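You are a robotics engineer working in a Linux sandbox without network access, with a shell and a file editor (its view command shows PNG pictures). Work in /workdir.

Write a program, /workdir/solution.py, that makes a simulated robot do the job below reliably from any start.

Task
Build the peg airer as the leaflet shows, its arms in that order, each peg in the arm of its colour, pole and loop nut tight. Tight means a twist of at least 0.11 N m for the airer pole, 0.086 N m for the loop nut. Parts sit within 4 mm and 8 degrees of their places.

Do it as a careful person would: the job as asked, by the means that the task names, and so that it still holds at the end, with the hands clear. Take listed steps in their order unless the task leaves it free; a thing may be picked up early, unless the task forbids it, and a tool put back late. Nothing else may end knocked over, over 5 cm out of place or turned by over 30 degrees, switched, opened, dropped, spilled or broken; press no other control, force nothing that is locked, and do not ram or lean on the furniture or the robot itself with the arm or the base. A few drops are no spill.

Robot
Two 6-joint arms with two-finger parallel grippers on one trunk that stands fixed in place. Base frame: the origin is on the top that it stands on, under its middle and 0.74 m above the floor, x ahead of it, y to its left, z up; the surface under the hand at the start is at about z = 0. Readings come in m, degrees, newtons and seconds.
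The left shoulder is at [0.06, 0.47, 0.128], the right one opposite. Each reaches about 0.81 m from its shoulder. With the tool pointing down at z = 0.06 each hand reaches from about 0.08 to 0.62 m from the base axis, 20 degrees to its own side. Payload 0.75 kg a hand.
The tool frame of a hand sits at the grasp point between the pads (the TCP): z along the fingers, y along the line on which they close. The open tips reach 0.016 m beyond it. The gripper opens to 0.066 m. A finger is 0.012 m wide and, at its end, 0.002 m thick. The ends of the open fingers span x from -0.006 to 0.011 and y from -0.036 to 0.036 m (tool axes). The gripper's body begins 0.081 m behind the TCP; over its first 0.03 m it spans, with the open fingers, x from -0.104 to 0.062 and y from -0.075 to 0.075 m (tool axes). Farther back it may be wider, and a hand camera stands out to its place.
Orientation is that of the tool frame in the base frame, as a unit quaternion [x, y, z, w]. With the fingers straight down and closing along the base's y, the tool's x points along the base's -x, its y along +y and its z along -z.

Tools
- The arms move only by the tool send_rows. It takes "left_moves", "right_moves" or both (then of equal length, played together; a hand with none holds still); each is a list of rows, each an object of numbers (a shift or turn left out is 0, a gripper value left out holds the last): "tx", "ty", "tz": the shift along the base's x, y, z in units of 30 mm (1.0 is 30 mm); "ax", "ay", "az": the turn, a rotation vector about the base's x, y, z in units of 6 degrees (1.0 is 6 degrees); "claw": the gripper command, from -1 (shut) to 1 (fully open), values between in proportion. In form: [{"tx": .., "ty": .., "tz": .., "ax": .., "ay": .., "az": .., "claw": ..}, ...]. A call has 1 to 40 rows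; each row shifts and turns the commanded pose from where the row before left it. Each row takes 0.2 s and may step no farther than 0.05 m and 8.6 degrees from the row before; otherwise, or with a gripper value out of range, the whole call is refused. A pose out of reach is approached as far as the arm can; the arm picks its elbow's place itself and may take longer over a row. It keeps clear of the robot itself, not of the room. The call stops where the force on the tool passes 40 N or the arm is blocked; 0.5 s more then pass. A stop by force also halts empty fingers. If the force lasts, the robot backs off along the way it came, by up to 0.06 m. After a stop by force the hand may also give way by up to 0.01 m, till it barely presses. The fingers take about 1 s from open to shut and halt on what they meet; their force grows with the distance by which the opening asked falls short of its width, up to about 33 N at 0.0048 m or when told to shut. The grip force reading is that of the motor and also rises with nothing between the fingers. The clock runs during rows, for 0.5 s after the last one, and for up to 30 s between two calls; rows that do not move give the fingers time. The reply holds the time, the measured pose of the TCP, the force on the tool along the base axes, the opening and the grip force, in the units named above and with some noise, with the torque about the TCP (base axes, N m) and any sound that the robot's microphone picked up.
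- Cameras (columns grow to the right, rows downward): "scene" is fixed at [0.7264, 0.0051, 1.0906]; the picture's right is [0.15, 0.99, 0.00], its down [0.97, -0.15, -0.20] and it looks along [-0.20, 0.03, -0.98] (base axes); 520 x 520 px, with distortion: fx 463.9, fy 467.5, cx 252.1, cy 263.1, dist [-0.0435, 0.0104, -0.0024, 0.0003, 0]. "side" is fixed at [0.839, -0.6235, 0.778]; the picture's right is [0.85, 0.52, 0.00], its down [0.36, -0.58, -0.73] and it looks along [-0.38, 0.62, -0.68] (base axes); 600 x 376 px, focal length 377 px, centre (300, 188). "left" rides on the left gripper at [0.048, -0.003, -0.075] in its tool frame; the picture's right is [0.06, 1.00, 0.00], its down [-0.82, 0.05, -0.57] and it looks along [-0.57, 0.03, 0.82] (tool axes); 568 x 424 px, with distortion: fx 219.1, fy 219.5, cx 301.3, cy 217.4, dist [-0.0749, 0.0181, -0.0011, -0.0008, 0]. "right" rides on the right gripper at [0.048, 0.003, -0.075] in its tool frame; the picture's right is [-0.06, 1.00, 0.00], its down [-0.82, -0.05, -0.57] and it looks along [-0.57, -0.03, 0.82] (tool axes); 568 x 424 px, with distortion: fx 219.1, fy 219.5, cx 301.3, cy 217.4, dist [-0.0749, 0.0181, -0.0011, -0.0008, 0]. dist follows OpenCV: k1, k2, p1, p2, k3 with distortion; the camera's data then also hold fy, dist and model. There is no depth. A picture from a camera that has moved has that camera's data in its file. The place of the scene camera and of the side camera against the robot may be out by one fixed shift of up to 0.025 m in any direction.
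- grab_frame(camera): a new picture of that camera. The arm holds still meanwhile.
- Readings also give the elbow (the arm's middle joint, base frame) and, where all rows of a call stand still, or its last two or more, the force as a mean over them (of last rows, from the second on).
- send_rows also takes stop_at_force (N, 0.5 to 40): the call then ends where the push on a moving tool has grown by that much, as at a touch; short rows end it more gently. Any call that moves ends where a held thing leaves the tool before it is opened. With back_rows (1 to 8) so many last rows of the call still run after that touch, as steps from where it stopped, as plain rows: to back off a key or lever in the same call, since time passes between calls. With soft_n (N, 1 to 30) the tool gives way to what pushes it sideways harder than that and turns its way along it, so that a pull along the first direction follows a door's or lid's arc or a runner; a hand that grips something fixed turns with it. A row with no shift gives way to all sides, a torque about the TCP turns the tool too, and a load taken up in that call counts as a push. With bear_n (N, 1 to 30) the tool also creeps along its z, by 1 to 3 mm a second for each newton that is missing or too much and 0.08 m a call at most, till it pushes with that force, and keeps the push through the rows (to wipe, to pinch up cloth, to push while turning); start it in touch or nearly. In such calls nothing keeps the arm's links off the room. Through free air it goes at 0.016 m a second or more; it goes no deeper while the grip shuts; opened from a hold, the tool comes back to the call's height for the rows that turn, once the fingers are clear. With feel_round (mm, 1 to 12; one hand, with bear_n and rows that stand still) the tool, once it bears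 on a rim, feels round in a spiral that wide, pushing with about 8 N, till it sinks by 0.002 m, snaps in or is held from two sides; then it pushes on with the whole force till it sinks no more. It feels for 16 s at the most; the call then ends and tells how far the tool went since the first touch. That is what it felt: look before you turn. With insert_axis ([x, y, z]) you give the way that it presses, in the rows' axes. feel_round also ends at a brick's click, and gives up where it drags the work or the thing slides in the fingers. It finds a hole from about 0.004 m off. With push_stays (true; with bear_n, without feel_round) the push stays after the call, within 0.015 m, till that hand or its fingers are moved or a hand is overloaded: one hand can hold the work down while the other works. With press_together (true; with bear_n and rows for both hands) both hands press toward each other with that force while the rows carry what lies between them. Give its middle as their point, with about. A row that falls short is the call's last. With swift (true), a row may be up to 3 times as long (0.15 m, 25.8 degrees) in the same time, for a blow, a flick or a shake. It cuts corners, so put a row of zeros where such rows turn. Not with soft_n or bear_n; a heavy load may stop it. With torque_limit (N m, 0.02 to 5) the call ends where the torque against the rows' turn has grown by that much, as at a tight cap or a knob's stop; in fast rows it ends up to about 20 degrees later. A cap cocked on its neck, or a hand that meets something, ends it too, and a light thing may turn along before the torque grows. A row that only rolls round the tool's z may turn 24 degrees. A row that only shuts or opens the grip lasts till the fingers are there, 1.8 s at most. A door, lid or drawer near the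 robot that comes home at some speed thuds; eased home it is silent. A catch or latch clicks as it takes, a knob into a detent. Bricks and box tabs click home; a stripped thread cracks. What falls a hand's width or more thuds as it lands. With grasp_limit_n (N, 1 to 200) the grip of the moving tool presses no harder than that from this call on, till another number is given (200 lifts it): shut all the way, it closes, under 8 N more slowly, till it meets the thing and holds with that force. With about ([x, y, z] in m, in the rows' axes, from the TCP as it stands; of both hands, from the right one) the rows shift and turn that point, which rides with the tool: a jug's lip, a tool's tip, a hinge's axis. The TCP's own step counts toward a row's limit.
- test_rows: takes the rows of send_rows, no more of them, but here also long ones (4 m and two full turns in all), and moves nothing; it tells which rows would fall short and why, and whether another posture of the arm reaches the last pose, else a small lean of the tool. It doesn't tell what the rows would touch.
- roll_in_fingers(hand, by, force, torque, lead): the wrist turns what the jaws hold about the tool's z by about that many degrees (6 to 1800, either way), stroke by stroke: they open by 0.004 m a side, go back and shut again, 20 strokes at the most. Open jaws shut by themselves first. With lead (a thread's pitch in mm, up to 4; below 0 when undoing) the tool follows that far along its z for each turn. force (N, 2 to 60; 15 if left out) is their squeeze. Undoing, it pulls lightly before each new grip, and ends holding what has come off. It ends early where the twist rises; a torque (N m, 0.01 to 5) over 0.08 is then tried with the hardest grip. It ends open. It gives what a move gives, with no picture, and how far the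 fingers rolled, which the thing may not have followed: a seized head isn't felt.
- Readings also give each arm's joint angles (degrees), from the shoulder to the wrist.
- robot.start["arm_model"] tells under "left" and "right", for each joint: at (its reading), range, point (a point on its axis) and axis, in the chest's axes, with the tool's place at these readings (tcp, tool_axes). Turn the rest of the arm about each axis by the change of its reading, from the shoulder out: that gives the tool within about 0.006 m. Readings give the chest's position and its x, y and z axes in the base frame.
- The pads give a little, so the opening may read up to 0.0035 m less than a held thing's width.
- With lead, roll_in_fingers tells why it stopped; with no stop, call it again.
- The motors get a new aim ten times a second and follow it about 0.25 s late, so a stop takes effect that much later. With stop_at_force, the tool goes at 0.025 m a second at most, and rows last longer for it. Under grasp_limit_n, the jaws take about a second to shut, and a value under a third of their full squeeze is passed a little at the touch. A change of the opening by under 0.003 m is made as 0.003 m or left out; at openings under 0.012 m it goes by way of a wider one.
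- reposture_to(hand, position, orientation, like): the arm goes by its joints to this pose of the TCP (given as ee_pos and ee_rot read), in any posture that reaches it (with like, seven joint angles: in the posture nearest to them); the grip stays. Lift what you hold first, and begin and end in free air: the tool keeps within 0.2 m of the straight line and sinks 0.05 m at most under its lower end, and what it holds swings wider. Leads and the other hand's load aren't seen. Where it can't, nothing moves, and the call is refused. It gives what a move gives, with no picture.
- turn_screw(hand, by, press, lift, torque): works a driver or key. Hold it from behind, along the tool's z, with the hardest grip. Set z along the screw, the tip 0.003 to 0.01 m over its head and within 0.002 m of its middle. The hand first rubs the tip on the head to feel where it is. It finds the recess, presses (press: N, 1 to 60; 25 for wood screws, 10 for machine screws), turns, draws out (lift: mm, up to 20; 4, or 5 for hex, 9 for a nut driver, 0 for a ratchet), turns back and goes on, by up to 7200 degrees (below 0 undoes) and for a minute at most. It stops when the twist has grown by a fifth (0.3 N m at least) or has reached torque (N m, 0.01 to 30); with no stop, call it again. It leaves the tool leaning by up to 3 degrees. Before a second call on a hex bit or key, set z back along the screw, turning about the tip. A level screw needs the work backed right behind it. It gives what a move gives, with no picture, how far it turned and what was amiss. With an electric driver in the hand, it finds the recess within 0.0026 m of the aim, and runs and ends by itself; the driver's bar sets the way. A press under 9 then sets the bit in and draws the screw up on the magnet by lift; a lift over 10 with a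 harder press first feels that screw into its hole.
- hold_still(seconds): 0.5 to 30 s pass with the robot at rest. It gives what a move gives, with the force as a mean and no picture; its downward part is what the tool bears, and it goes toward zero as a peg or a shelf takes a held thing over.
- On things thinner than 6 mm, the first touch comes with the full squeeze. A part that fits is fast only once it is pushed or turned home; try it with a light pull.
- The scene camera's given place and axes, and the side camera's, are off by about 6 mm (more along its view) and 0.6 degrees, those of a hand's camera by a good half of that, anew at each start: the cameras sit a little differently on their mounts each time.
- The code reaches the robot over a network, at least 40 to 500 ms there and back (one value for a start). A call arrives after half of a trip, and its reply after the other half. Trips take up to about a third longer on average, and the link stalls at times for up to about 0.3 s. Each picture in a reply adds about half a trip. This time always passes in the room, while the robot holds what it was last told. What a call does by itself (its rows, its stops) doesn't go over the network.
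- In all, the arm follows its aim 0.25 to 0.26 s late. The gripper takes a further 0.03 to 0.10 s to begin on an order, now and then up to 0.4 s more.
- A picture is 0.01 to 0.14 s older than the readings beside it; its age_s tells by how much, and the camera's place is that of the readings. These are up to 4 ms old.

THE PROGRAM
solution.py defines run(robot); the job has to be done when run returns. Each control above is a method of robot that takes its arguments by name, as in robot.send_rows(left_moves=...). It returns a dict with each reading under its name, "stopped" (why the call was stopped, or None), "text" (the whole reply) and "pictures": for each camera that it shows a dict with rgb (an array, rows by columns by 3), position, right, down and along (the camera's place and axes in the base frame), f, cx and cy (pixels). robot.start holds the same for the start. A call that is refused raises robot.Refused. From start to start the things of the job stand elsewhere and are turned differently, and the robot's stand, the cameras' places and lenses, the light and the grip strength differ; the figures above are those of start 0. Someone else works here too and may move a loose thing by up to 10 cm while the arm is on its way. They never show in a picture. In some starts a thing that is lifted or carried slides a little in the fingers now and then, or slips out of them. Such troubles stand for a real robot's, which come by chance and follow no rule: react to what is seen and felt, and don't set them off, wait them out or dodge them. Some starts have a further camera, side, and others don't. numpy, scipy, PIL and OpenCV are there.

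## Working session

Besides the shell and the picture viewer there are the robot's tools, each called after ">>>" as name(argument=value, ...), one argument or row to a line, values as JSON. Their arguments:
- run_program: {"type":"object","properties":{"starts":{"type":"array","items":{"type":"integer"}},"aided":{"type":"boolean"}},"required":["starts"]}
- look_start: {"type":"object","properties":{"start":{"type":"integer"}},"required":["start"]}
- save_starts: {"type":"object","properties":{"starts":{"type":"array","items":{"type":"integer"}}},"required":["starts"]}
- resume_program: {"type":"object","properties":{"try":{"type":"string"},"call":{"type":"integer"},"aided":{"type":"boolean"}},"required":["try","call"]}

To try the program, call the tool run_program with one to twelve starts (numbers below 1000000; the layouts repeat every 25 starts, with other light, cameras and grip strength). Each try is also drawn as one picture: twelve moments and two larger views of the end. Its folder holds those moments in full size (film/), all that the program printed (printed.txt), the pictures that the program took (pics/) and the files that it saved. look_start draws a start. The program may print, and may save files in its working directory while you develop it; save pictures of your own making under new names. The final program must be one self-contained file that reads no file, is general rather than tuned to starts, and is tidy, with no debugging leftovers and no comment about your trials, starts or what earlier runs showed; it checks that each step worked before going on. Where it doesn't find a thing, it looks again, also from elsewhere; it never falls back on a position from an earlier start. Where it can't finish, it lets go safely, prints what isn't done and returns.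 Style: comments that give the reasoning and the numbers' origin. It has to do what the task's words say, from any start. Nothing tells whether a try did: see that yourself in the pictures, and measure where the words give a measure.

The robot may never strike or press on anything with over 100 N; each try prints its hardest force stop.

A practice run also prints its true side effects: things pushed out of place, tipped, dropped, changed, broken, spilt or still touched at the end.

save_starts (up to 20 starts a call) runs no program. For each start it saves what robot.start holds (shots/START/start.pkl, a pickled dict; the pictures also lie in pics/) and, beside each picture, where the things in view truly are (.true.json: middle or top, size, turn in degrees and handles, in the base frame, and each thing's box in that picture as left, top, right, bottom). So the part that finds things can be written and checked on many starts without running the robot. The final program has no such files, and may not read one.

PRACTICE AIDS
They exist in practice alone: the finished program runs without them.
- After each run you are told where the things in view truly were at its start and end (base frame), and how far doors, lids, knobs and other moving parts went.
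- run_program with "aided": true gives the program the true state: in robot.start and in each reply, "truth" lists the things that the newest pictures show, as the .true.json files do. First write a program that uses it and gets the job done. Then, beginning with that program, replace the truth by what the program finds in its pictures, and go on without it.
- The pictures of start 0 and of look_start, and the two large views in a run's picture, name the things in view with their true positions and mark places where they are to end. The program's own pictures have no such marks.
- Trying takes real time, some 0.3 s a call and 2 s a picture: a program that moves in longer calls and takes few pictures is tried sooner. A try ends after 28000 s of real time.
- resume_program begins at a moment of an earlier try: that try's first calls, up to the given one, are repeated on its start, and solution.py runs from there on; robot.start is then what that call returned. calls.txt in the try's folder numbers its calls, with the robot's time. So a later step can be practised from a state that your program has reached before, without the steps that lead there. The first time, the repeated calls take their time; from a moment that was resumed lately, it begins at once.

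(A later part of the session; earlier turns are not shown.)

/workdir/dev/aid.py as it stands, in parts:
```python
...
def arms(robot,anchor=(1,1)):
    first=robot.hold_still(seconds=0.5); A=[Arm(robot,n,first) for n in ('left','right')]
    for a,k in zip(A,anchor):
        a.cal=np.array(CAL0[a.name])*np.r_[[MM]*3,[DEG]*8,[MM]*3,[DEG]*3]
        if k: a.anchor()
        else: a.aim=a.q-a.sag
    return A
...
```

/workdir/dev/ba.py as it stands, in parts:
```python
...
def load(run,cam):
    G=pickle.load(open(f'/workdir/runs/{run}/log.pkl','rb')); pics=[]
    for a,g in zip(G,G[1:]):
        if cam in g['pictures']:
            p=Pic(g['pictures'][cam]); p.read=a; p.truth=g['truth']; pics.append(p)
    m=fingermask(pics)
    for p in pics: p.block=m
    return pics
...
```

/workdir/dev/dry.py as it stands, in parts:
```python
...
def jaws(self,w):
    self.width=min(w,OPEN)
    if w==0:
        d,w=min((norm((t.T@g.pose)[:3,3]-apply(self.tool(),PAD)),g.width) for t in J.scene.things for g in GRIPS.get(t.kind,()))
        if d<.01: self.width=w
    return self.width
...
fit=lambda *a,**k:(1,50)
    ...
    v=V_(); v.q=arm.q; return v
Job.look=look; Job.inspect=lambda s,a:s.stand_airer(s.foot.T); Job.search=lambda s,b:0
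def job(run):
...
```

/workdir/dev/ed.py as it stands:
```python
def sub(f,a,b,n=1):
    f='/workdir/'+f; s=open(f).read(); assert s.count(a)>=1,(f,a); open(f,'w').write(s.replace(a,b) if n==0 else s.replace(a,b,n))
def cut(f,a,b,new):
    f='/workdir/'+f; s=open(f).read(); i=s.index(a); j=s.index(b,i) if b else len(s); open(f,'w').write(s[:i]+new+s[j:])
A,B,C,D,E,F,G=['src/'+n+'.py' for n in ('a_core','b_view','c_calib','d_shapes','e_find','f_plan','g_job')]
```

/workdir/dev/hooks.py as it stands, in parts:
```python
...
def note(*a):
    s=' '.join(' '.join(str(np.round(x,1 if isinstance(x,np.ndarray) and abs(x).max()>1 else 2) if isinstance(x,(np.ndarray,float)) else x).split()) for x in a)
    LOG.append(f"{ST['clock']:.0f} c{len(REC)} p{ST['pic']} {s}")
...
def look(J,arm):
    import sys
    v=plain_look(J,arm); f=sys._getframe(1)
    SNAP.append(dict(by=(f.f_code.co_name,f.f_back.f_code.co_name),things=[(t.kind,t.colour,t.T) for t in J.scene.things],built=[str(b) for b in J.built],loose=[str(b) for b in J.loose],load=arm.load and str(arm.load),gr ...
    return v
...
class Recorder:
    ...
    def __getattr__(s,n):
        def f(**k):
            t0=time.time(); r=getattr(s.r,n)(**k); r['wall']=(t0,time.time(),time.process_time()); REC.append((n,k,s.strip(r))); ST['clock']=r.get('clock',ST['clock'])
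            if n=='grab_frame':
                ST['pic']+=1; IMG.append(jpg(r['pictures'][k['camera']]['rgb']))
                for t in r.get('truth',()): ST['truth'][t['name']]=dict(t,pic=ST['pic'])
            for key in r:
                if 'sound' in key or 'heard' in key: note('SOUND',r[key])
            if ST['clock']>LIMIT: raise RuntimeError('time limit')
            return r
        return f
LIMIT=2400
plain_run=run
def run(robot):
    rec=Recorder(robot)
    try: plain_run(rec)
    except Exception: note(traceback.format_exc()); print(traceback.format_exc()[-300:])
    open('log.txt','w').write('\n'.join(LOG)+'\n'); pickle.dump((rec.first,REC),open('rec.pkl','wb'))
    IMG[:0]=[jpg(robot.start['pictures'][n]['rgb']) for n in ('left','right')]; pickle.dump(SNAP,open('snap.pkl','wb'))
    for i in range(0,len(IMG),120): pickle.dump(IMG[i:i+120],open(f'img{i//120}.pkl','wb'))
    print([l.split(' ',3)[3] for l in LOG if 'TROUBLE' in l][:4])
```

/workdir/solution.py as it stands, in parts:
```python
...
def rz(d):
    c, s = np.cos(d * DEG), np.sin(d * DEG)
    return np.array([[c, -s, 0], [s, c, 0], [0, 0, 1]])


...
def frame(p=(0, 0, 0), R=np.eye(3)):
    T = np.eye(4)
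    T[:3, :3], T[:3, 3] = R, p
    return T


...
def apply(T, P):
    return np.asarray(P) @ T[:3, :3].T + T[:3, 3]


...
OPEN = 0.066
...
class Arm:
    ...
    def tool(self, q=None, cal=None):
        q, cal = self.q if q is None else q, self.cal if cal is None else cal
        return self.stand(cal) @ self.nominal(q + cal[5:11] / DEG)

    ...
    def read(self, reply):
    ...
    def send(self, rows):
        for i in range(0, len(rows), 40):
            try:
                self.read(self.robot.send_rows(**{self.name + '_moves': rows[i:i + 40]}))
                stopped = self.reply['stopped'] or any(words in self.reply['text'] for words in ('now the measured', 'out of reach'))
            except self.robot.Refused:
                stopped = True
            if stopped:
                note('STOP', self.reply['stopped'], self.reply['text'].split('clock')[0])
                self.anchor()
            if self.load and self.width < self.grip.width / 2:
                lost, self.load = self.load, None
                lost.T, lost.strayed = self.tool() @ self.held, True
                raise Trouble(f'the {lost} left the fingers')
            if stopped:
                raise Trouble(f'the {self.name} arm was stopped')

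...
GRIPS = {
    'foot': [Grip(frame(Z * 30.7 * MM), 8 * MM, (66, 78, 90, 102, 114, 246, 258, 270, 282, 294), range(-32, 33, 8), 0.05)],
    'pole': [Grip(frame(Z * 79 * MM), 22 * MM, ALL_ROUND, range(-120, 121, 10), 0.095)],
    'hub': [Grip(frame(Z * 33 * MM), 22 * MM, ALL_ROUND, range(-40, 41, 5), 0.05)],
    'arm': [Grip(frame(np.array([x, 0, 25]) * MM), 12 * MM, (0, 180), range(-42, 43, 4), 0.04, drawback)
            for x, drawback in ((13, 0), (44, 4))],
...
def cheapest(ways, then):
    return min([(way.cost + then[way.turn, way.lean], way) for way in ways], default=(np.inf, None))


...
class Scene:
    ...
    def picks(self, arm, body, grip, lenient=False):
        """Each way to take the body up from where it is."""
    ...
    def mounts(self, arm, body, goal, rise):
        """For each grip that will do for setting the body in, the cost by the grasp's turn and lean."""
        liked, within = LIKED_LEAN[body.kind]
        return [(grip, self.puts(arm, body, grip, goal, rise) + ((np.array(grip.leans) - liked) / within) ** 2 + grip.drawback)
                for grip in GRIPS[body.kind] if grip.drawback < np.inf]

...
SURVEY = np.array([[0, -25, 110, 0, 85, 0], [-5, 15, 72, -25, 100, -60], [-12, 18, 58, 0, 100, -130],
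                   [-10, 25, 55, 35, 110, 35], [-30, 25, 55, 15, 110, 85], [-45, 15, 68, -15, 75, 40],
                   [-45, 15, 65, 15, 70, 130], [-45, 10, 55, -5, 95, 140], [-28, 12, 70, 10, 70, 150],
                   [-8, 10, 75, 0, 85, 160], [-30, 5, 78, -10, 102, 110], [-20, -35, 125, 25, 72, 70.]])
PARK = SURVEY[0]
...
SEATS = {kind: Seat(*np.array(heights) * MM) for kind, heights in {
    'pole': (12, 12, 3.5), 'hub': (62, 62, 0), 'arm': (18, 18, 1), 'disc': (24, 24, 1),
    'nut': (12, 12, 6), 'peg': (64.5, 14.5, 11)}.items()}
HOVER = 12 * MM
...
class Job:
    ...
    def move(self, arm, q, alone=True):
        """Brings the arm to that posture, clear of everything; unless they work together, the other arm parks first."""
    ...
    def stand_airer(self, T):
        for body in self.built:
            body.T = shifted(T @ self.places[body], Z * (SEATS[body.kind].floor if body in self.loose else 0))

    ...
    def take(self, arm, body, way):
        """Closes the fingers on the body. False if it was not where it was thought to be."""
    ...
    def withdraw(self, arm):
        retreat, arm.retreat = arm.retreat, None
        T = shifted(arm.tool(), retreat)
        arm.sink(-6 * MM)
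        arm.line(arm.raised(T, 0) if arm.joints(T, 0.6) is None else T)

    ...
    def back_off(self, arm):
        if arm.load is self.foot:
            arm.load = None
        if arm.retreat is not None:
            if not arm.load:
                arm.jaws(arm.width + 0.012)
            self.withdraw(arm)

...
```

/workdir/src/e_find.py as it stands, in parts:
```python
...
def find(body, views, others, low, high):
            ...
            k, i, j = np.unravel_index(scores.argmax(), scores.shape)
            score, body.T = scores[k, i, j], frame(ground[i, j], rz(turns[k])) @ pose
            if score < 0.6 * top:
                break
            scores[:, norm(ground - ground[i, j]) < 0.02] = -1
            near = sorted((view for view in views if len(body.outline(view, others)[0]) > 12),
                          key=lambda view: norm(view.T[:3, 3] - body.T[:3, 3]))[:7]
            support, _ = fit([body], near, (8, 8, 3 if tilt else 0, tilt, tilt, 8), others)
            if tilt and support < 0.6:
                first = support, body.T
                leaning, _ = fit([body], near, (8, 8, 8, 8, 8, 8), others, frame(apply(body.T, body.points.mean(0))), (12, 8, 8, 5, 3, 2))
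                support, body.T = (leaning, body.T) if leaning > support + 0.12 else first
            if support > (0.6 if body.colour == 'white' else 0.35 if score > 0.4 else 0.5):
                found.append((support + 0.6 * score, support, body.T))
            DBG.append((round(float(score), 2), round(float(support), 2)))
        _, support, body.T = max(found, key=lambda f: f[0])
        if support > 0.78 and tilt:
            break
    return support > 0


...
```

```bash
cd /workdir && python3 - <<'E'
exec(open('/workdir/dev/ed.py').read())
cut(E,"            if tilt and support < 0.6:","            if support > (0.6",'''            if tilt > 1:
                support, _ = fit([body], near, (8,) * 6, others, frame(apply(body.T, body.points.mean(0))))
''')
sub(E,"if support > 0.78 and tilt:","if support > 0.78:")
sub(A,"lost.T, lost.strayed = self.tool() @ self.held, True","lost.T, lost.strayed = frame(self.tool()[:3, 3] * [1, 1, 0]), True")
H='dev/hooks.py'
sub(H,"            t0=time.time(); r=getattr(s.r,n)(**k);","""            t0=time.time(); slip=n=='send_rows' and ST.get('slip') and len(list(k.values())[0])>6
            if slip:
                (key,rows),=k.items(); m=int(RNG.integers(3,min(len(rows),22))); ST['slip']=False; note('INJECT slip',m)
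                k={key:rows[:m-1]+[dict(rows[m-1],claw=ST['open']),rows[m],{'tx':0.},{'tx':0.},{'claw':-1.}]}
            r=getattr(s.r,n)(**k)
            if slip: r['stopped']='injected'
            r=r;""")
sub(H,"LIMIT=2400\n",'''LIMIT=2400; DROPS={}; MODES={}; RNG=np.random.default_rng()
plain_carry=Job.carry
def carry(J,arm,goal,rise):
    todo=DROPS.get(arm.load.kind)
    if todo and todo.pop(0):
        if max(abs(J.arms[arm is J.left].q-PARK)[:3])>25: J.move(J.arms[arm is J.left],PARK,False)
        ST['slip']=True; ST['open']=float(min(1,2*(arm.width+.008)/OPEN-1))
    return plain_carry(J,arm,goal,rise)
Job.carry=carry
def scatter(J):
    DROPS.update(pole=[1],hub=[1],disc=[1],nut=[1],arm=[1]*5,peg=[1]*5); J.stand_airer(frame(J.scene.canopy.T[:3,3],rz(265))); foot=J.foot.T
    for b in [J.pole,J.hub,J.nut,J.disc,*J.pegs[:2],*J.bars[:4]]:
        arm=J.right if b.kind=='arm' else J.left; goal=foot@J.places[J.bars[0] if b.kind=='arm' else b]; rise=SEATS[b.kind].clear+HOVER
        try:
            plan=cheapest(J.scene.picks(arm,b,GRIPS[b.kind][0]),J.scene.mounts(arm,b,goal,rise)[0][1])
            if plan[0]<np.inf and J.take(arm,b,plan[1]): J.withdraw(arm); J.carry(arm,goal,rise); arm.load=None; arm.jaws(OPEN)
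        except Trouble as t: note('TROUBLE',t); J.back_off(arm)
    note('SCATTERED')
    for arm in J.arms[::-1]:
        for q in SURVEY*[-arm.sign,1,1,-arm.sign,1,-arm.sign]:
            try: J.move(arm,q); J.look(arm)
            except Trouble: pass
    raise RuntimeError('scattered')
''')
sub(H,"    rec=Recorder(robot)\n","""    rec=Recorder(robot); feet=[tuple(t['centre'][:2]) for t in robot.start.get('truth',()) if t['name']=='airer foot']
    mode=MODES.get(feet[0] if feet else None,MODES.get('else'))
    if mode=='scatter': Job.clear_spot=scatter
    elif mode: DROPS.update(mode)
""")
E
cat > dev/mk.sh <<'E'
#!/bin/sh
cd /workdir; cat src/*.py dev/hooks.py > solution.py; [ -n "$1" ] && echo "LIMIT=$1" >> solution.py; [ -n "$2" ] && echo "MODES=$2" >> solution.py; python3 -c "import solution"
E
python3 - <<'E'
import pickle,glob
for r in sorted(glob.glob('/workdir/runs/02[7-9]_*/log.pkl'),key=lambda d:int(d.split('start')[1][:-8])%25):
    S=pickle.load(open(r,'rb'))[0]; print(int(r.split('start')[1][:-8])%25,[tuple(t['centre'][:2]) for t in S['truth'] if t['name']=='airer foot'],end='; ')
E
sed -i "s/^Job.look=look;/Job.check_peg=lambda s,p,v:(s.loose.discard(p),s.stand_airer(s.foot.T)); Job.look=look;/" dev/dry.py; python3 dev/dry.py 102 109 | cut -c1-400
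```

```text
0 [(0.453, -0.029)]; 0 [(0.453, -0.029)]; 1 [(0.456, 0.003)]; 2 [(0.467, 0.001)]; 3 [(0.455, -0.002)]; 4 [(0.444, -0.008)]; 5 [(0.459, 0.034)]; 6 [(0.439, -0.037)]; 7 [(0.493, -0.019)]; 8 [(0.483, 0.073)]; 9 [(0.445, 0.025)]; 10 [(0.48, 0.041)]; 11 [(0.467, -0.015)]; 12 [(0.475, 0.002)]; 13 [(0.472, 0.005)]; 14 [(0.484, 0.069)]; 15 [(0.477, -0.049)]; 16 [(0.492, 0.029)]; 17 [(0.463, 0.016)]; 18 [(0.445, 0.028)]; 19 [(0.462, 0.025)]; 20 [(0.477, -0.079)]; 21 [(0.415, -0.037)]; 22 [(0.488, -0.021)]; 23 [(0.464, -0.042)]; 24 [(0.463, -0.027)]; 102 t66 OK via 2 ['press red peg green peg [3.52 4.13 3.47 6.26] [35, 25]', 'press pink peg yellow peg [ inf 2.99  inf 3.32] [25, 25]', 'press blue peg yellow peg [5.32  inf 6.11 5.52] [35, 25]']
109 t70 OK via 2 ['press red peg green peg [3.96 4.24 3.89  inf] [45, 25]', 'press pink peg yellow peg [ inf 2.99  inf 3.45] [25, 25]', 'press blue peg yellow peg [5.45  inf 6.24 5.94] [25, 25]']
```

```bash
cd /workdir && cat dev/mk.sh && wc -l src/*.py && ls dev
```

```text
#!/bin/sh
cd /workdir; cat src/*.py dev/hooks.py > solution.py; [ -n "$1" ] && echo "LIMIT=$1" >> solution.py; [ -n "$2" ] && echo "MODES=$2" >> solution.py; python3 -c "import solution"
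  352 src/a_core.py
   94 src/b_view.py
   76 src/c_calib.py
  210 src/d_shapes.py
  119 src/e_find.py
  285 src/f_plan.py
  682 src/g_job.py
 1818 total
aid.py
ba.py
ba2.py
base0.py
dry.py
ed.py
em.py
em2.py
ev_close.py
ev_find.py
ev_fit.py
ev_spot.py
exp_peg.py
hooks.py
mk.sh
mont.py
off.py
pics.py
plot.py
poses.pkl
replay.py
setup.py
survey_opt.py
tr.py
vis0.py
wall.py
x.sh
yaws.py
```

```bash
cd /workdir && cat src/g_job.py
```

```text
# ---------------------------------------------------------------- the job

SURVEY = np.array([[0, -25, 110, 0, 85, 0], [-5, 15, 72, -25, 100, -60], [-12, 18, 58, 0, 100, -130],
                   [-10, 25, 55, 35, 110, 35], [-30, 25, 55, 15, 110, 85], [-45, 15, 68, -15, 75, 40],
                   [-45, 15, 65, 15, 70, 130], [-45, 10, 55, -5, 95, 140], [-28, 12, 70, 10, 70, 150],
                   [-8, 10, 75, 0, 85, 160], [-30, 5, 78, -10, 102, 110], [-20, -35, 125, 25, 72, 70.]])
PARK = SURVEY[0]
TABLE = (0.15, -0.65), (0.8, 0.65)

# Heights of each part over its final place: where it clears the airer, first meets it, and comes to rest on it.
Seat = collections.namedtuple('Seat', 'clear rim floor')
SEATS = {kind: Seat(*np.array(heights) * MM) for kind, heights in {
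    'pole': (12, 12, 3.5), 'hub': (62, 62, 0), 'arm': (18, 18, 1), 'disc': (24, 24, 1),
    'nut': (12, 12, 6), 'peg': (64.5, 14.5, 11)}.items()}
HOVER = 12 * MM
POCKET, RING = 22.5 * MM, 127.5 * MM


def upright(T):
    return frame(T[:3, 3], rz(bearing(T[:3, 0])))


class Job:
    def __init__(self, robot):
        self.robot, self.scene = robot, Scene()
        self.left, self.right = self.arms = [Arm(robot, name, robot.start) for name in ('left', 'right')]
        self.trays = [Body('parts tray', 'grey'), Body('arm tray', 'grey')]
        self.scene.rack = self.trays[0]
        self.foot, self.disc = Body('foot', 'slate'), Body('disc', 'slate')
        self.hub, self.pole, self.nut = [Body(kind, 'white') for kind in ('hub', 'pole', 'nut')]
        self.bars, self.pegs = [[Body(kind, colour) for colour in COLOURS] for kind in ('arm', 'peg')]
        self.places = {body: frame(Z * height * MM) for body, height in
                       ((self.foot, 0), (self.pole, 20), (self.hub, 110), (self.disc, 148), (self.nut, 160))}
        self.built, self.loose, self.bound_for = [self.foot], set(), frame()
        self.turned, self.pressed, self.mishaps = collections.Counter(), collections.Counter(), 0

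    # ------------------------------------------------------------ moving and looking

    def move(self, arm, q, alone=True):
        """Brings the arm to that posture, clear of everything; unless they work together, the other arm parks first."""
        other = self.arms[arm is self.left]
        if q is None:
            raise Trouble(f'the {arm.name} arm does not reach')
        if alone and max(abs(other.q - PARK)[:3]) > 25:
            self.move(other, PARK, False)
        self.bound_for = arm.tool(q)
        with self.scene.imagining(present=[Limb(other, [other.q])]):
            arm.travel(self.scene.route(arm, q))

    def look(self, arm):
        if not arm.load and arm.width < OPEN - 3 * MM:
            arm.jaws(OPEN)
        return View(arm, self.robot.grab_frame(camera=arm.name)['pictures'][arm.name])

    def survey(self):
        for arm in self.arms:
            View(arm, self.robot.start['pictures'][arm.name])
        for arm in self.arms[::-1]:
            arm.anchor()
            arm.travel([arm.q, PARK])
        views = []
        for elsewhere in (0, 1, -1):
            for arm in self.arms[::-1]:
                for q in (SURVEY + elsewhere * np.array([4, 0, 0, 0, 0, 12])) * [-arm.sign, 1, 1, -arm.sign, 1, -arm.sign]:
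                    arm.travel([arm.q, q])
                    views.append(self.look(arm))
            self.leaflet, order = read_leaflet(calibrate(self.arms, views), views)
            if order:
                break
        else:
            raise Trouble('the leaflet cannot be read')
        for parts, out, height in ((self.bars, POCKET, 116 * MM), (self.pegs, POCKET + RING, 83.5 * MM)):
            parts.sort(key=lambda part: order.index(part.colour))
            self.places.update({part: frame(R=rz(72 * k)) @ frame([out, 0, height]) for k, part in enumerate(parts)})
        things = self.scene.things = [self.leaflet]
        left, right = [[view for view in views if view.arm is arm] for arm in self.arms]
        for bodies, pictures, low, high in (([self.foot], views, (0.25, -0.25), (0.7, 0.25)),
                                            ([self.trays[1], *self.bars], right, (0.25, -0.65), (0.78, 0)),
                                            ([self.trays[0], self.hub, self.pole, self.nut, self.disc, *self.pegs],
                                             left, (0.22, 0), (0.78, 0.62))):
            for body in bodies:
                if not find(body, pictures, things, low, high):
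                    self.search(body)
                self.hang(body)
                things.append(body)

    def search(self, body):
        """Looks for a thing that is not where it was, from the nearer arm's survey postures first."""
        note('SEARCH', body)
        last = np.array([0.45, 0, 0]) if body.T is None else body.T[:3, 3]
        views = []
        for arm in sorted(self.arms, key=lambda arm: norm(arm.shoulder - last)):
            postures = SURVEY * [-arm.sign, 1, 1, -arm.sign, 1, -arm.sign]
            for q in sorted(postures, key=lambda q: norm(apply(inv(arm.camera(q)), last * [1, 1, 0]) - [0, -0.08, 0.2])):
                try:
                    self.move(arm, q)
                except Trouble:
                    continue
                views.append(self.look(arm))
                if len(views) % 4 == 0 and (body in self.built[1:] and self.refit([body], views, (3, 3, 3, 2, 2, 4))
                                            or find(body, views, self.scene.things, *TABLE)):
                    spy('found', body)
                    body.strayed = False
                    self.review(views, body)
                    return views
        raise Trouble(f'the {body} is nowhere to be seen')

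    def review(self, views, found):
        """Where one loose thing has moved, others may have, too: these are found anew as far as the views show them."""
        loads = [arm.load for arm in self.arms]
        for body in self.scene.things:
            if body not in (self.leaflet, found, *loads, *self.built) and sum(self.in_sight([body], [view]) for view in views) > 1:
                if not self.refit([body], views, (3, 3, 0.5, 0.3, 0.3, 2), enough=0.4):
                    body.strayed = not find(body, views, self.scene.things, *TABLE)
                    note('  REVIEW', body, body.strayed); spy('', body)
            if body not in loads:
                self.hang(body)

    def hang(self, body):
        """A peg that is upright over a hole of the rack hangs in it, which gives its height."""
        for hole in self.scene.holes() if body.kind == 'peg' else ():
            if apart(body.T, hole)[0] < 0.014 and body.T[2, 2] > 0.98:
                body.T = frame([*body.T[:2, 3], hole[2, 3]])

    def refit(self, bodies, views, spread, pivot=None, moves=(), enough=0.33):
        """Corrects the pose of bodies that move as one from the views, if these show them; tells whether they do."""
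        before, fits = [body.T for body in bodies], []
        for move in (np.eye(4), *moves):
            for body, T in zip(bodies, before):
                body.T = move @ T
            support, count = fit(bodies, views, spread, self.scene.things, pivot, (14, 8, 5, 3, 2))
            fits.append(((support - 0.2) * count - (0.13 * fits[0][2] if fits else 0), support, count, [body.T for body in bodies]))
            if fits[0][1] > 0.8:
                break
        _, support, _, poses = max(fits, key=lambda f: f[0])
        P = frame(before[0][:3, 3]) if pivot is None else pivot
        note('  refit', 'airer' if len(bodies) > 2 else bodies[0], float(support), [round(f[0]) for f in fits] if len(fits) > 1 else '', fits[0][2] - 5, untwist(inv(P) @ poses[0] @ inv(before[0]) @ P) / np.repeat([MM, DEG], 3))
        for body, T in zip(bodies, poses if support > enough else before):
            body.T = T
        spy('', bodies[-1])
        return support > enough

    def place(self, body, base):
        """The final place of a part, going by the pose of another part."""
        return upright(base.T @ inv(self.places[base]) @ self.places[body])

    def stand_airer(self, T):
        for body in self.built:
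            body.T = shifted(T @ self.places[body], Z * (SEATS[body.kind].floor if body in self.loose else 0))

    def in_sight(self, bodies, views):
        return sum(len(body.outline(view, self.scene.things)[0]) for body in bodies for view in views) > 25

    def see_airer(self, views):
        """Measures where the airer stands and how it is turned; tells whether the views show it."""
        bars, turns = [bar for bar in self.bars if bar in self.built], np.arange(-180, 180, 2)
        poses = np.array([self.foot.T @ frame(R=rz(turn)) for turn in turns])
        votes = np.ones(len(turns))
        for bar, view in itertools.product(bars, views):
            uv = view.project([apply(T @ self.places[bar], np.linspace([20, 0, 28], [110, 0, 28], 10) * MM) for T in poses])
            votes += np.sum(likeness(bar.colour, view.colours(uv)) * view.shows(uv), 1)
        best = np.argmax(votes * (1 - abs(turns) / 360))
        if bars: note('  votes', turns[best], votes[best], votes[90])
        self.stand_airer(self.foot.T)
        core = [body for body in self.built if body.kind in ('foot', 'pole', 'hub')]
        seen = self.refit(core + bars, views, (3, 3, 0, 0, 0, 4 * (self.hub in core)), None, [poses[best] @ inv(self.foot.T)])
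        self.stand_airer(self.foot.T)
        return seen

    def see_bar(self, bar, views):
        """Measures where a bar's ring is; its peg goes along."""
        peg, before = self.pegs[self.bars.index(bar)], bar.T
        swings = [bar.T @ frame(R=rz(turn)) @ inv(bar.T) for turn in (-6, -3, 3, 6)]
        seen = self.refit([bar], views, (2, 3, 1.5, 0.5, 0.5, 2), bar.T @ frame(RING * X), swings)
        if peg in self.built:
            peg.T = bar.T @ inv(before) @ peg.T
        return seen

    def see_peg(self, peg, views):
        """Measures how high and how tilted a peg stands in its ring."""
        bar = self.bars[self.pegs.index(peg)]
        if not self.see_bar(bar, views):
            return False
        peg.T = self.place(peg, bar)
        return self.refit([peg], views, (0.4, 0.4, 3, 4, 4, 0), peg.T @ frame(55 * MM * Z), [frame(Z * h * MM) for h in (5, 11)])

    def inspect(self, views):
        """Checks that the airer is as it should be, as far as the views show it: above all its newest part."""
        if not self.see_airer(views) and self.in_sight([self.foot], views):
            self.foot.strayed = True
            raise Trouble('the airer is not where it was')
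        for body in [body for body in self.built[:-1] if body.colour in COLOURS] + self.built[-1:]:
            place = body.T
            swings = [self.foot.T @ frame(R=rz(turn)) @ inv(self.foot.T) for turn in (-3, 3) if body.colour in COLOURS]
            if self.in_sight([body], views) and not self.refit([body], views, (1.5, 1.5, 3, 2, 2, 4), None, swings, 0.25):
                self.search(body)
            if apart(body.T, place)[0] > (0.025 if body.kind == 'peg' else 0.015):
                self.built.remove(body)
                raise Trouble(f'the {body} is not in its place')
            body.T = place

    def hover(self, arm, T, body, alone=True):
        """Brings the tool to T, over a part of the airer, and measures that part from there."""
        self.move(arm, arm.joints(T), alone)
        before, views = body.T, [self.look(arm)]
        self.see_airer(views)
        seen = (self.see_peg(body, views) if body.kind == 'peg' else
                self.refit([body], views, (2, 2, 0.5, 0.3, 0.3, 8), body.T @ GRIPS[body.kind][0].pose))
        if not seen or apart(body.T, before)[0] > 0.025:
            self.foot.strayed = True
            raise Trouble(f'the {body} is not where it was')

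    # ------------------------------------------------------------ taking and placing

    def take(self, arm, body, way):
        """Closes the fingers on the body. False if it was not where it was thought to be."""
        _, turn, lean, spare, slanted, grip = way
        hold = grasp(grip, grip.turns[turn], grip.leans[lean])
        planned = body.T @ hold
        retreat = grip.rise * (-planned[:3, 2] if slanted else Z)
        self.move(arm, arm.joints(shifted(planned, retreat)))
        views, body.glimpses = body.glimpses + [self.look(arm)], []
        tilt = 0.3 if body.T[2, 2] > 0.99 else 3
        if not self.in_sight([body], views[-1:]):
            arm.line(shifted(planned, 0.03 * unit(retreat)))
            views.append(self.look(arm))
        if not self.refit([body], views, (4, 4, 0.5 if len(views) == 1 else 2, tilt, tilt, 5), frame((body.T @ grip.pose)[:3, 3]),
                          enough=0.5 if body.kind == 'arm' else 0.4):
            self.scene.shunned.append(planned)
            self.search(body)
            return False
        T = body.T @ hold
        distance, angle = apart(T, planned)
        if distance > 4 * MM or angle > 8:
            body.glimpses = views[-1:]
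            return False
        arm.jaws(grip.width + 2 * spare)
        arm.retreat = retreat
        arm.line(shifted(T, unit(retreat) * MM))
        arm.settle(PAD, apply(T, PAD))
        off = apply(inv(arm.tool()) @ T, PAD) - PAD
        width = arm.jaws(0)
        note('  grip', body, width / MM)
        if not -4.5 * MM < width - grip.width < 3.5 * MM:
            raise Trouble(f'the fingers missed the {body}')
        arm.load, arm.grip, arm.chances = body, grip, 0
        arm.gripped = arm.held = frame(off * [1, 0, 1]) @ inv(hold)
        return True

    def withdraw(self, arm):
        retreat, arm.retreat = arm.retreat, None
        T = shifted(arm.tool(), retreat)
        if retreat[2] > 0.4 * norm(retreat):
            arm.sink(-6 * MM)
        arm.line(arm.raised(T, 0) if arm.joints(T, 0.6) is None else T)

    def let_go(self, arm):
        body, arm.load = arm.load, None
        body.T = arm.tool() @ arm.held
        underneath = abs(arm.tool()[2, 1]) > 0.6
        if underneath:
            arm.retreat = -0.045 * arm.tool()[:3, 2]
        arm.jaws(arm.grip.width + (20 if underneath else 8) * MM)
        self.withdraw(arm)

    def see_load(self, arm):
        """Measures how the load sits in the fingers, where it may have slid down or swung about the pads."""
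        view, body = self.look(arm), arm.load
        tool = arm.tool(view.q)
        body.T, pads = tool @ arm.gripped, tool @ frame(PAD)
        slides = [frame((tool[:3, 1] * tool[2, 1] - Z) * d * MM) for d in (5, 10, 15)]
        swings = [pads @ frame(R=ry(d)) @ inv(pads) for d in (-48, -36, -24, -12, 12, 24, 36, 48)]
        spread = 2, 0.7, 2, 1, 4, 1
        if not self.refit([body], [view], spread, pads, slides + swings[3:5], 0.3):
            self.refit([body], [view], spread, pads, swings)
        arm.held = inv(tool) @ body.T
        distance, angle = apart(arm.gripped @ arm.grip.pose, arm.held @ arm.grip.pose)
        if distance > 4 * MM or angle > 7:
            arm.gripped = arm.held
< truncated lines 282-384 >
...ight) * Z
        lead = Z * (clear - rim)
        arm.settle(apply(arm.held, lead), apply(over, lead), height=2.5 * MM)
        arm.retreat = (clear + HOVER) * Z
        place = apply(goal, lead)
        met = arm.seat(apply(arm.held, lead), place, place[2] + rim, place[2] + floor,
                       (4.5 if body.kind == 'arm' else 7) * MM, (4 if base.kind == 'arm' else 6) * MM)
        view = self.see_load(arm)
        if base.kind == 'arm':
            self.see_bar(base, [view])
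        off = apply(body.T, lead) - apply(base.T @ offset, lead)
        note('  height', off / MM, met)
        if not met or norm(off[:2]) > 9 * MM or off[2] > floor + (7 * MM if base.kind == 'arm' else max(3 * MM, 0.3 * (rim - floor))):
            arm.retreat = (clear + HOVER - off[2]) * Z
            raise Trouble(f'the {body} did not go in')
        arm.retreat = max(clear + HOVER, arm.grip.rise) * Z
        return offset

    def persist(self, step, *arguments):
        """Runs a step; after a mishap it backs the hands off and runs it again."""
        self.scene.shunned = []
        for tries_left in range(5, -1, -1):
            try:
                for arm in self.arms:
                    self.back_off(arm)
                for arm in self.arms:
                    if arm.load and arm.chances <= 0:
                        self.unload(arm)
                if self.foot.strayed:
                    self.inspect(self.search(self.foot))
                return step(*arguments)
            except Trouble as trouble:
                note('TROUBLE', trouble)
                self.mishaps += 1
                self.scene.shunned.append(self.bound_for)
                if not tries_left or self.mishaps > 25:
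                    raise

    def back_off(self, arm):
        if arm.load is self.foot:
            arm.load = None
        if arm.retreat is not None:
            if not arm.load:
                arm.jaws(arm.width + 0.012)
            self.withdraw(arm)

    def mount(self, arm, body, base):
        if body in self.built:
            return
        note('mount', body)
        if arm.load is not body:
            self.fetch(arm, body, self.place(body, base))
        self.places[body] = self.places[base] @ self.insert(arm, base, inv(self.places[base]) @ self.places[body])
        self.built.append(body)
        if body.kind in ('pole', 'nut', 'peg'):
            self.loose.add(body)
        self.let_go(arm)
        self.inspect([self.look(arm)])

    # ------------------------------------------------------------ the steps

    def drag_foot(self):
        foot, grip, spot = self.foot, GRIPS['foot'][0], self.scene.canopy.T[:3, 3]
        stud = grip.pose[:3, 3]
        for attempt in range(6):
            foot.T = frame(foot.T[:3, 3] * [1, 1, 0], rz(bearing(spot - foot.T[:3, 3])))
            gap = spot - foot.T[:3, 3]
            note('drag', gap / MM)
            if norm(gap + 2 * MM * X) < (5 + attempt) * MM:
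                return
            options = [(*cheapest(self.scene.picks(arm, foot, grip), self.scene.puts(arm, foot, grip, shifted(foot.T, gap), grip.rise)), arm)
                       for arm in self.arms if not arm.load]
            cost, way, arm = min(options, key=lambda option: option[0])
            if cost == np.inf:
                break
            note('  plan', arm.name, cost, grip.leans[way.lean], grip.turns[way.turn])
            if not self.take(arm, foot, way):
                continue
            for _ in range(6):
                gap = (spot - apply(arm.tool() @ arm.held, stud)) * [1, 1, 0]
                if norm(gap) > 1.5 * MM and arm.width > 6.3 * MM:
                    n = int(norm(gap) / (7 * MM)) + 1
                    path = [arm.joints(shifted(arm.tool(), gap * k / n)) for k in range(1, n + 1)]
                    arm.steer([arm.aim + q - arm.q for q in path[:9] if q is not None], 1)
            self.let_go(arm)
            foot.T = frame(apply(foot.T, stud) * [1, 1, 0])
            if not self.refit([foot], [self.look(arm)], (4, 4, 0, 0, 0, 0), enough=0.5):
                self.search(foot)
        raise Trouble('the foot cannot be brought within reach of both hands')

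    def clear_spot(self):
        scene = self.scene
        spot = scene.canopy.T[:3, 3]
        for peg in sorted(self.pegs, key=lambda peg: -peg.T[2, 2] - norm(peg.T[:3, 3] - spot)):
            out = norm((apply(peg.T, peg.points) - spot)[:, :2]).min()
            with scene.imagining(present=[scene.canopy]):
                shut_in = out < 0.15 or out < 0.22 and all(way.cost > 8 for way in scene.picks(self.left, peg, GRIPS['peg'][0]))
            if out < 0.22: note('near', peg, out / MM, shut_in)
            if shut_in:
                self.shift_peg(peg)

    def screw(self, body, stroke, least):
        arm, grip = self.left, GRIPS[body.kind][0]
        starts = [grasp(grip, turn, 0) for turn in grip.turns if arm.joints(body.T @ grasp(grip, turn, 0)) is not None]
        if not starts:
            raise Trouble(f'the {body} is out of reach')
        hold = min(starts, key=lambda hold: abs(arm.joints(body.T @ hold)[5] + stroke / 2 - 20))
        self.hover(arm, arm.raised(body.T @ hold, grip.rise - SEATS[body.kind].floor), body)
        T = upright(body.T) @ hold
        arm.jaws(grip.width + 0.022)
        arm.retreat = grip.rise * Z
        axis = np.r_[body.T[:2, 3], (self.places[body] @ grip.pose)[2, 3] + 2.5 * MM]
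        arm.line(shifted(T, axis - apply(T, PAD * Z)))
        torques = [0]
        tight = lambda: np.mean(torques[-2:]) > 0.26 or min(torques[-6:]) > 0.19
        for _ in range(20):
            arm.settle(PAD * Z, axis, 1.3 * MM, 2.5 * MM)
            if not -3.5 * MM < arm.jaws(0) - grip.width < 2 * MM:
                raise Trouble(f'the fingers missed the {body}')
            turns, centres = [], []
            while arm.aim[5] < stroke / 2 - 5 and not tight():
                step = min(48 if torques[-1] < 0.14 and body in self.loose else 15, stroke / 2 - arm.aim[5])
                arm.roll(step, 0 if turns else arm.lowering(4 * MM))
                self.turned[body] += step
                turns.append(arm.q[5])
                torques.append(arm.reply[arm.name + '_moment'][2])
                centres.append(apply(arm.tool(), PAD * Z) - axis)
            note('  stroke', arm.width / MM, np.mean(centres, 0) / MM, torques[-len(centres):], self.turned[body])
            arm.jaws(grip.width + 0.022)
            self.places[body] = frame(self.places[body][:3, 3], rz(bearing((inv(self.foot.T) @ arm.tool())[:3, 0])))
            self.stand_airer(self.foot.T)
            if tight():
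                break
            if len(turns) > 3:
                swing = np.exp(-1j * DEG * np.array(turns))
                middle = np.linalg.lstsq(np.c_[swing ** 0, swing], np.array(centres) @ [1, 1j, 0], rcond=None)[0][0]
                axis[:2] += np.clip([0.6 * middle.real, 0.6 * middle.imag], -2 * MM, 2 * MM)
            arm.roll(-stroke, arm.lowering(-4 * MM, 0))
        if not tight() or self.turned[body] < least:
            raise Trouble(f'the {body} does not screw down')
        self.loose.discard(body)
        self.withdraw(arm)
        self.inspect([self.look(arm)])

    def turn_hub(self, bar, by):
        """Pushes the bar round clockwise with the shut fingers, 0.1 m from the pole."""
        arm, scene = self.right, self.scene
        start = bearing(bar.T[:3, 0])
        spots = [self.foot.T[:3, 3] + rz(start + a) @ [0.1, 0, 0.135] for a in np.linspace(16, 6 - by, 22)]
        sweeps = np.array([[frame(P, pointing(heading, lean)) @ frame(-PAD) for P in spots]
                           for heading in range(0, 360, 20) for lean in range(-40, 41, 10)])
        costs = scene.costs(arm, sweeps[:, 0], [0.05 * Z] * len(sweeps), 0)
        with scene.imagining(set(self.bars) & set(self.built)):
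            costs += sum(scene.costs(arm, sweeps[:, k], [0.05 * Z] * len(sweeps), 0) for k in (7, 14, 21))
        note('turn hub', by, costs.min(), costs.argmin())
        if costs.min() == np.inf:
            raise Trouble('the hub cannot be turned')
        tools = list(sweeps[costs.argmin()])
        self.move(arm, arm.joints(shifted(tools[0], 0.05 * Z)))
        arm.jaws(0)
        arm.retreat = 0.05 * Z
        arm.line(tools[0])
        self.foot.strayed = True
        arm.follow([arm.joints(T) for T in tools + tools[-2:-4:-1]])
        self.foot.strayed = False
        self.stand_airer(self.foot.T @ frame(R=rz(-by)))
        self.withdraw(arm)
        self.inspect([self.look(arm)])

    def fit_pole(self):
        if self.pole not in self.built and apart(self.foot.T, self.scene.canopy.T)[0] > 0.015:
            self.drag_foot()
        self.mount(self.left, self.pole, self.foot)
        self.screw(self.pole, 300, 500)

    def handy_pocket(self):
        """The direction of the pocket that the right hand fills best."""
        directions = range(240, 300, 5)
        pockets = [frame(self.foot.T[:3, 3], rz(d)) @ self.places[self.bars[0]] for d in directions]
        costs = [min(then.min() for _, then in self.scene.mounts(self.right, self.bars[0], T, 0.03)) for T in pockets]
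        note('direction', np.array(costs))
        return directions[2 + np.argmin(np.convolve(np.minimum(costs, 20), np.ones(5), 'valid'))]

    def fit_bar(self, direction):
        bar = self.right.load or next(bar for bar in self.bars if bar not in self.built)
        ahead = lambda bar: wrap(bearing(self.place(bar, self.foot)[:3, 0]) - direction - 155) + 155
        for _ in range(7):
            handles = [bar for bar in self.bars if bar in self.built]
            if ahead(bar) < 12 or not handles or self.right.load:
                return self.mount(self.right, bar, self.hub)
            handle = min(handles, key=ahead)
            self.turn_hub(handle, min(ahead(bar), 72 + ahead(handle), 85))
        raise Trouble('the hub does not turn')

    def fit_nut(self):
        self.mount(self.left, self.nut, self.disc)
        self.screw(self.nut, 180, 1000)

    def press_pair(self, peg):
        """Presses the peg home while the other hand does the same to one across the airer, lest that tip."""
        arms, k, width = [self.right, self.left], self.pegs.index(peg), GRIPS['peg'][0].width
        options = []
        for partner in self.pegs[k - 2], self.pegs[k - 3]:
            for pair in (peg, partner), (partner, peg):
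                cost, holds = self.scene.presses(arms, pair, [self.place(peg, self.foot) for peg in pair])
                options.append((cost + 2 * (partner not in self.loose), pair, holds))
        cost, pair, holds = min(options, key=lambda option: option[0])
        note('press', *pair, np.array([o[0] for o in options]), [round(np.arccos(-T[2, 2]) / DEG) for T, _ in holds or ()])
        if cost == np.inf:
            raise Trouble(f'the {peg} cannot be pressed home')
        homes = {}
        for arm, peg, (T, retreat) in reversed(list(zip(arms, pair, holds))):
            self.hover(arm, shifted(T, retreat), peg, arm is self.left)
            head, homes[arm] = apply(peg.T, HEAD), apply(self.place(peg, self.bars[self.pegs.index(peg)]), HEAD)[2]
            arm.jaws(width + 0.014)
            arm.retreat = retreat
            arm.line(shifted(T, head + MM * Z - apply(T, PAD)))
            arm.settle(PAD, head, height=1.5 * MM)
        for arm, peg in zip(arms, pair):
            if not -4.5 * MM < arm.jaws(0) - width < 3 * MM:
                raise Trouble(f'the fingers missed the {peg}')
        proud = [np.inf]
        for heights in zip(*[arm.pressing(PAD, range(4, 25, 4)) for arm in arms]):
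            proud.append(max(height - homes[arm] for arm, height in zip(arms, heights)))
            note('  proud', np.array([height - homes[arm] for arm, height in zip(arms, heights)]) / MM, [arm.width for arm in arms])
            peek(self, pair)
            if proud[-2] < -MM:
                break
        self.pressed.update(pair)
        for arm in arms:
            arm.steer(arm.aims([arm.q]))
        for arm in arms:
            arm.jaws(width + 0.014)
        for arm in arms:
            self.withdraw(arm)
        for arm, peg in zip(arms, pair):
            self.check_peg(peg, [self.look(arm)])
        peek(self, pair)

    def check_peg(self, peg, views):
        """Notes whether the peg is home, if the views show it."""
        self.see_airer(views)
        if self.see_peg(peg, views):
            proud = apply(peg.T - self.place(peg, self.bars[self.pegs.index(peg)]), HEAD)[2]
            note('  home?', peg, proud / MM, np.arccos(peg.T[2, 2]) / DEG)
            (self.loose.add if proud > 2.2 * MM or peg.T[2, 2] < np.cos(7 * DEG) else self.loose.discard)(peg)
        self.stand_airer(self.foot.T)

    def fit_peg(self):
        missing = [peg for peg in self.pegs if peg not in self.built]
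        if missing:
            peg = self.left.load or missing[0]
            self.mount(self.left, peg, self.bars[self.pegs.index(peg)])
        else:
            self.press_pair(min((peg for peg in self.pegs if peg in self.loose), key=self.pressed.__getitem__))

    def build(self):
        scene = self.scene
        self.survey()
        spy('survey', self)
        scene.table = Delaunay(np.concatenate([apply(t.T, t.points) for t in scene.things] + [[a.shoulder for a in self.arms]])[:, :2])
        scene.canopy = Body('canopy', None, frame(scene.work_spot(self.arms, self.leaflet, self.trays)))
        note('spot', scene.canopy.T[:3, 3] / MM)
        self.persist(self.clear_spot)
        self.persist(self.drag_foot)
        self.persist(self.fit_pole)
        direction = self.handy_pocket()
        self.stand_airer(frame(self.foot.T[:3, 3], rz(direction)))
        self.persist(self.mount, self.left, self.hub, self.pole)
        while set(self.bars) - set(self.built):
            self.persist(self.fit_bar, direction)
        self.persist(self.mount, self.left, self.disc, self.hub)
        self.persist(self.fit_nut)
        while any(peg not in self.built or peg in self.loose and self.pressed[peg] < 3 for peg in self.pegs):
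            self.persist(self.fit_peg)
        self.persist(self.fit_nut)

    def finish(self):
        """Empties the hands, brings them clear and says what is not done."""
        for arm in self.arms:
            try:
                self.back_off(arm)
                if arm.load:
                    self.unload(arm)
                self.move(arm, PARK, False)
            except Trouble as trouble:
                print(f'The {arm.name} hand is not clear: {trouble}.')
        for part in self.pole, self.hub, *self.bars, self.disc, self.nut, *self.pegs:
            if part not in self.built or part in self.loose:
                print(f'Not done: the {part} is not {"fast" if part in self.built else "fitted"}.')


def run(robot):
    job = Job(robot)
    try:
        job.build()
    except Trouble as trouble:
        print(f'Stopped, because {trouble}.')
    job.finish()
```

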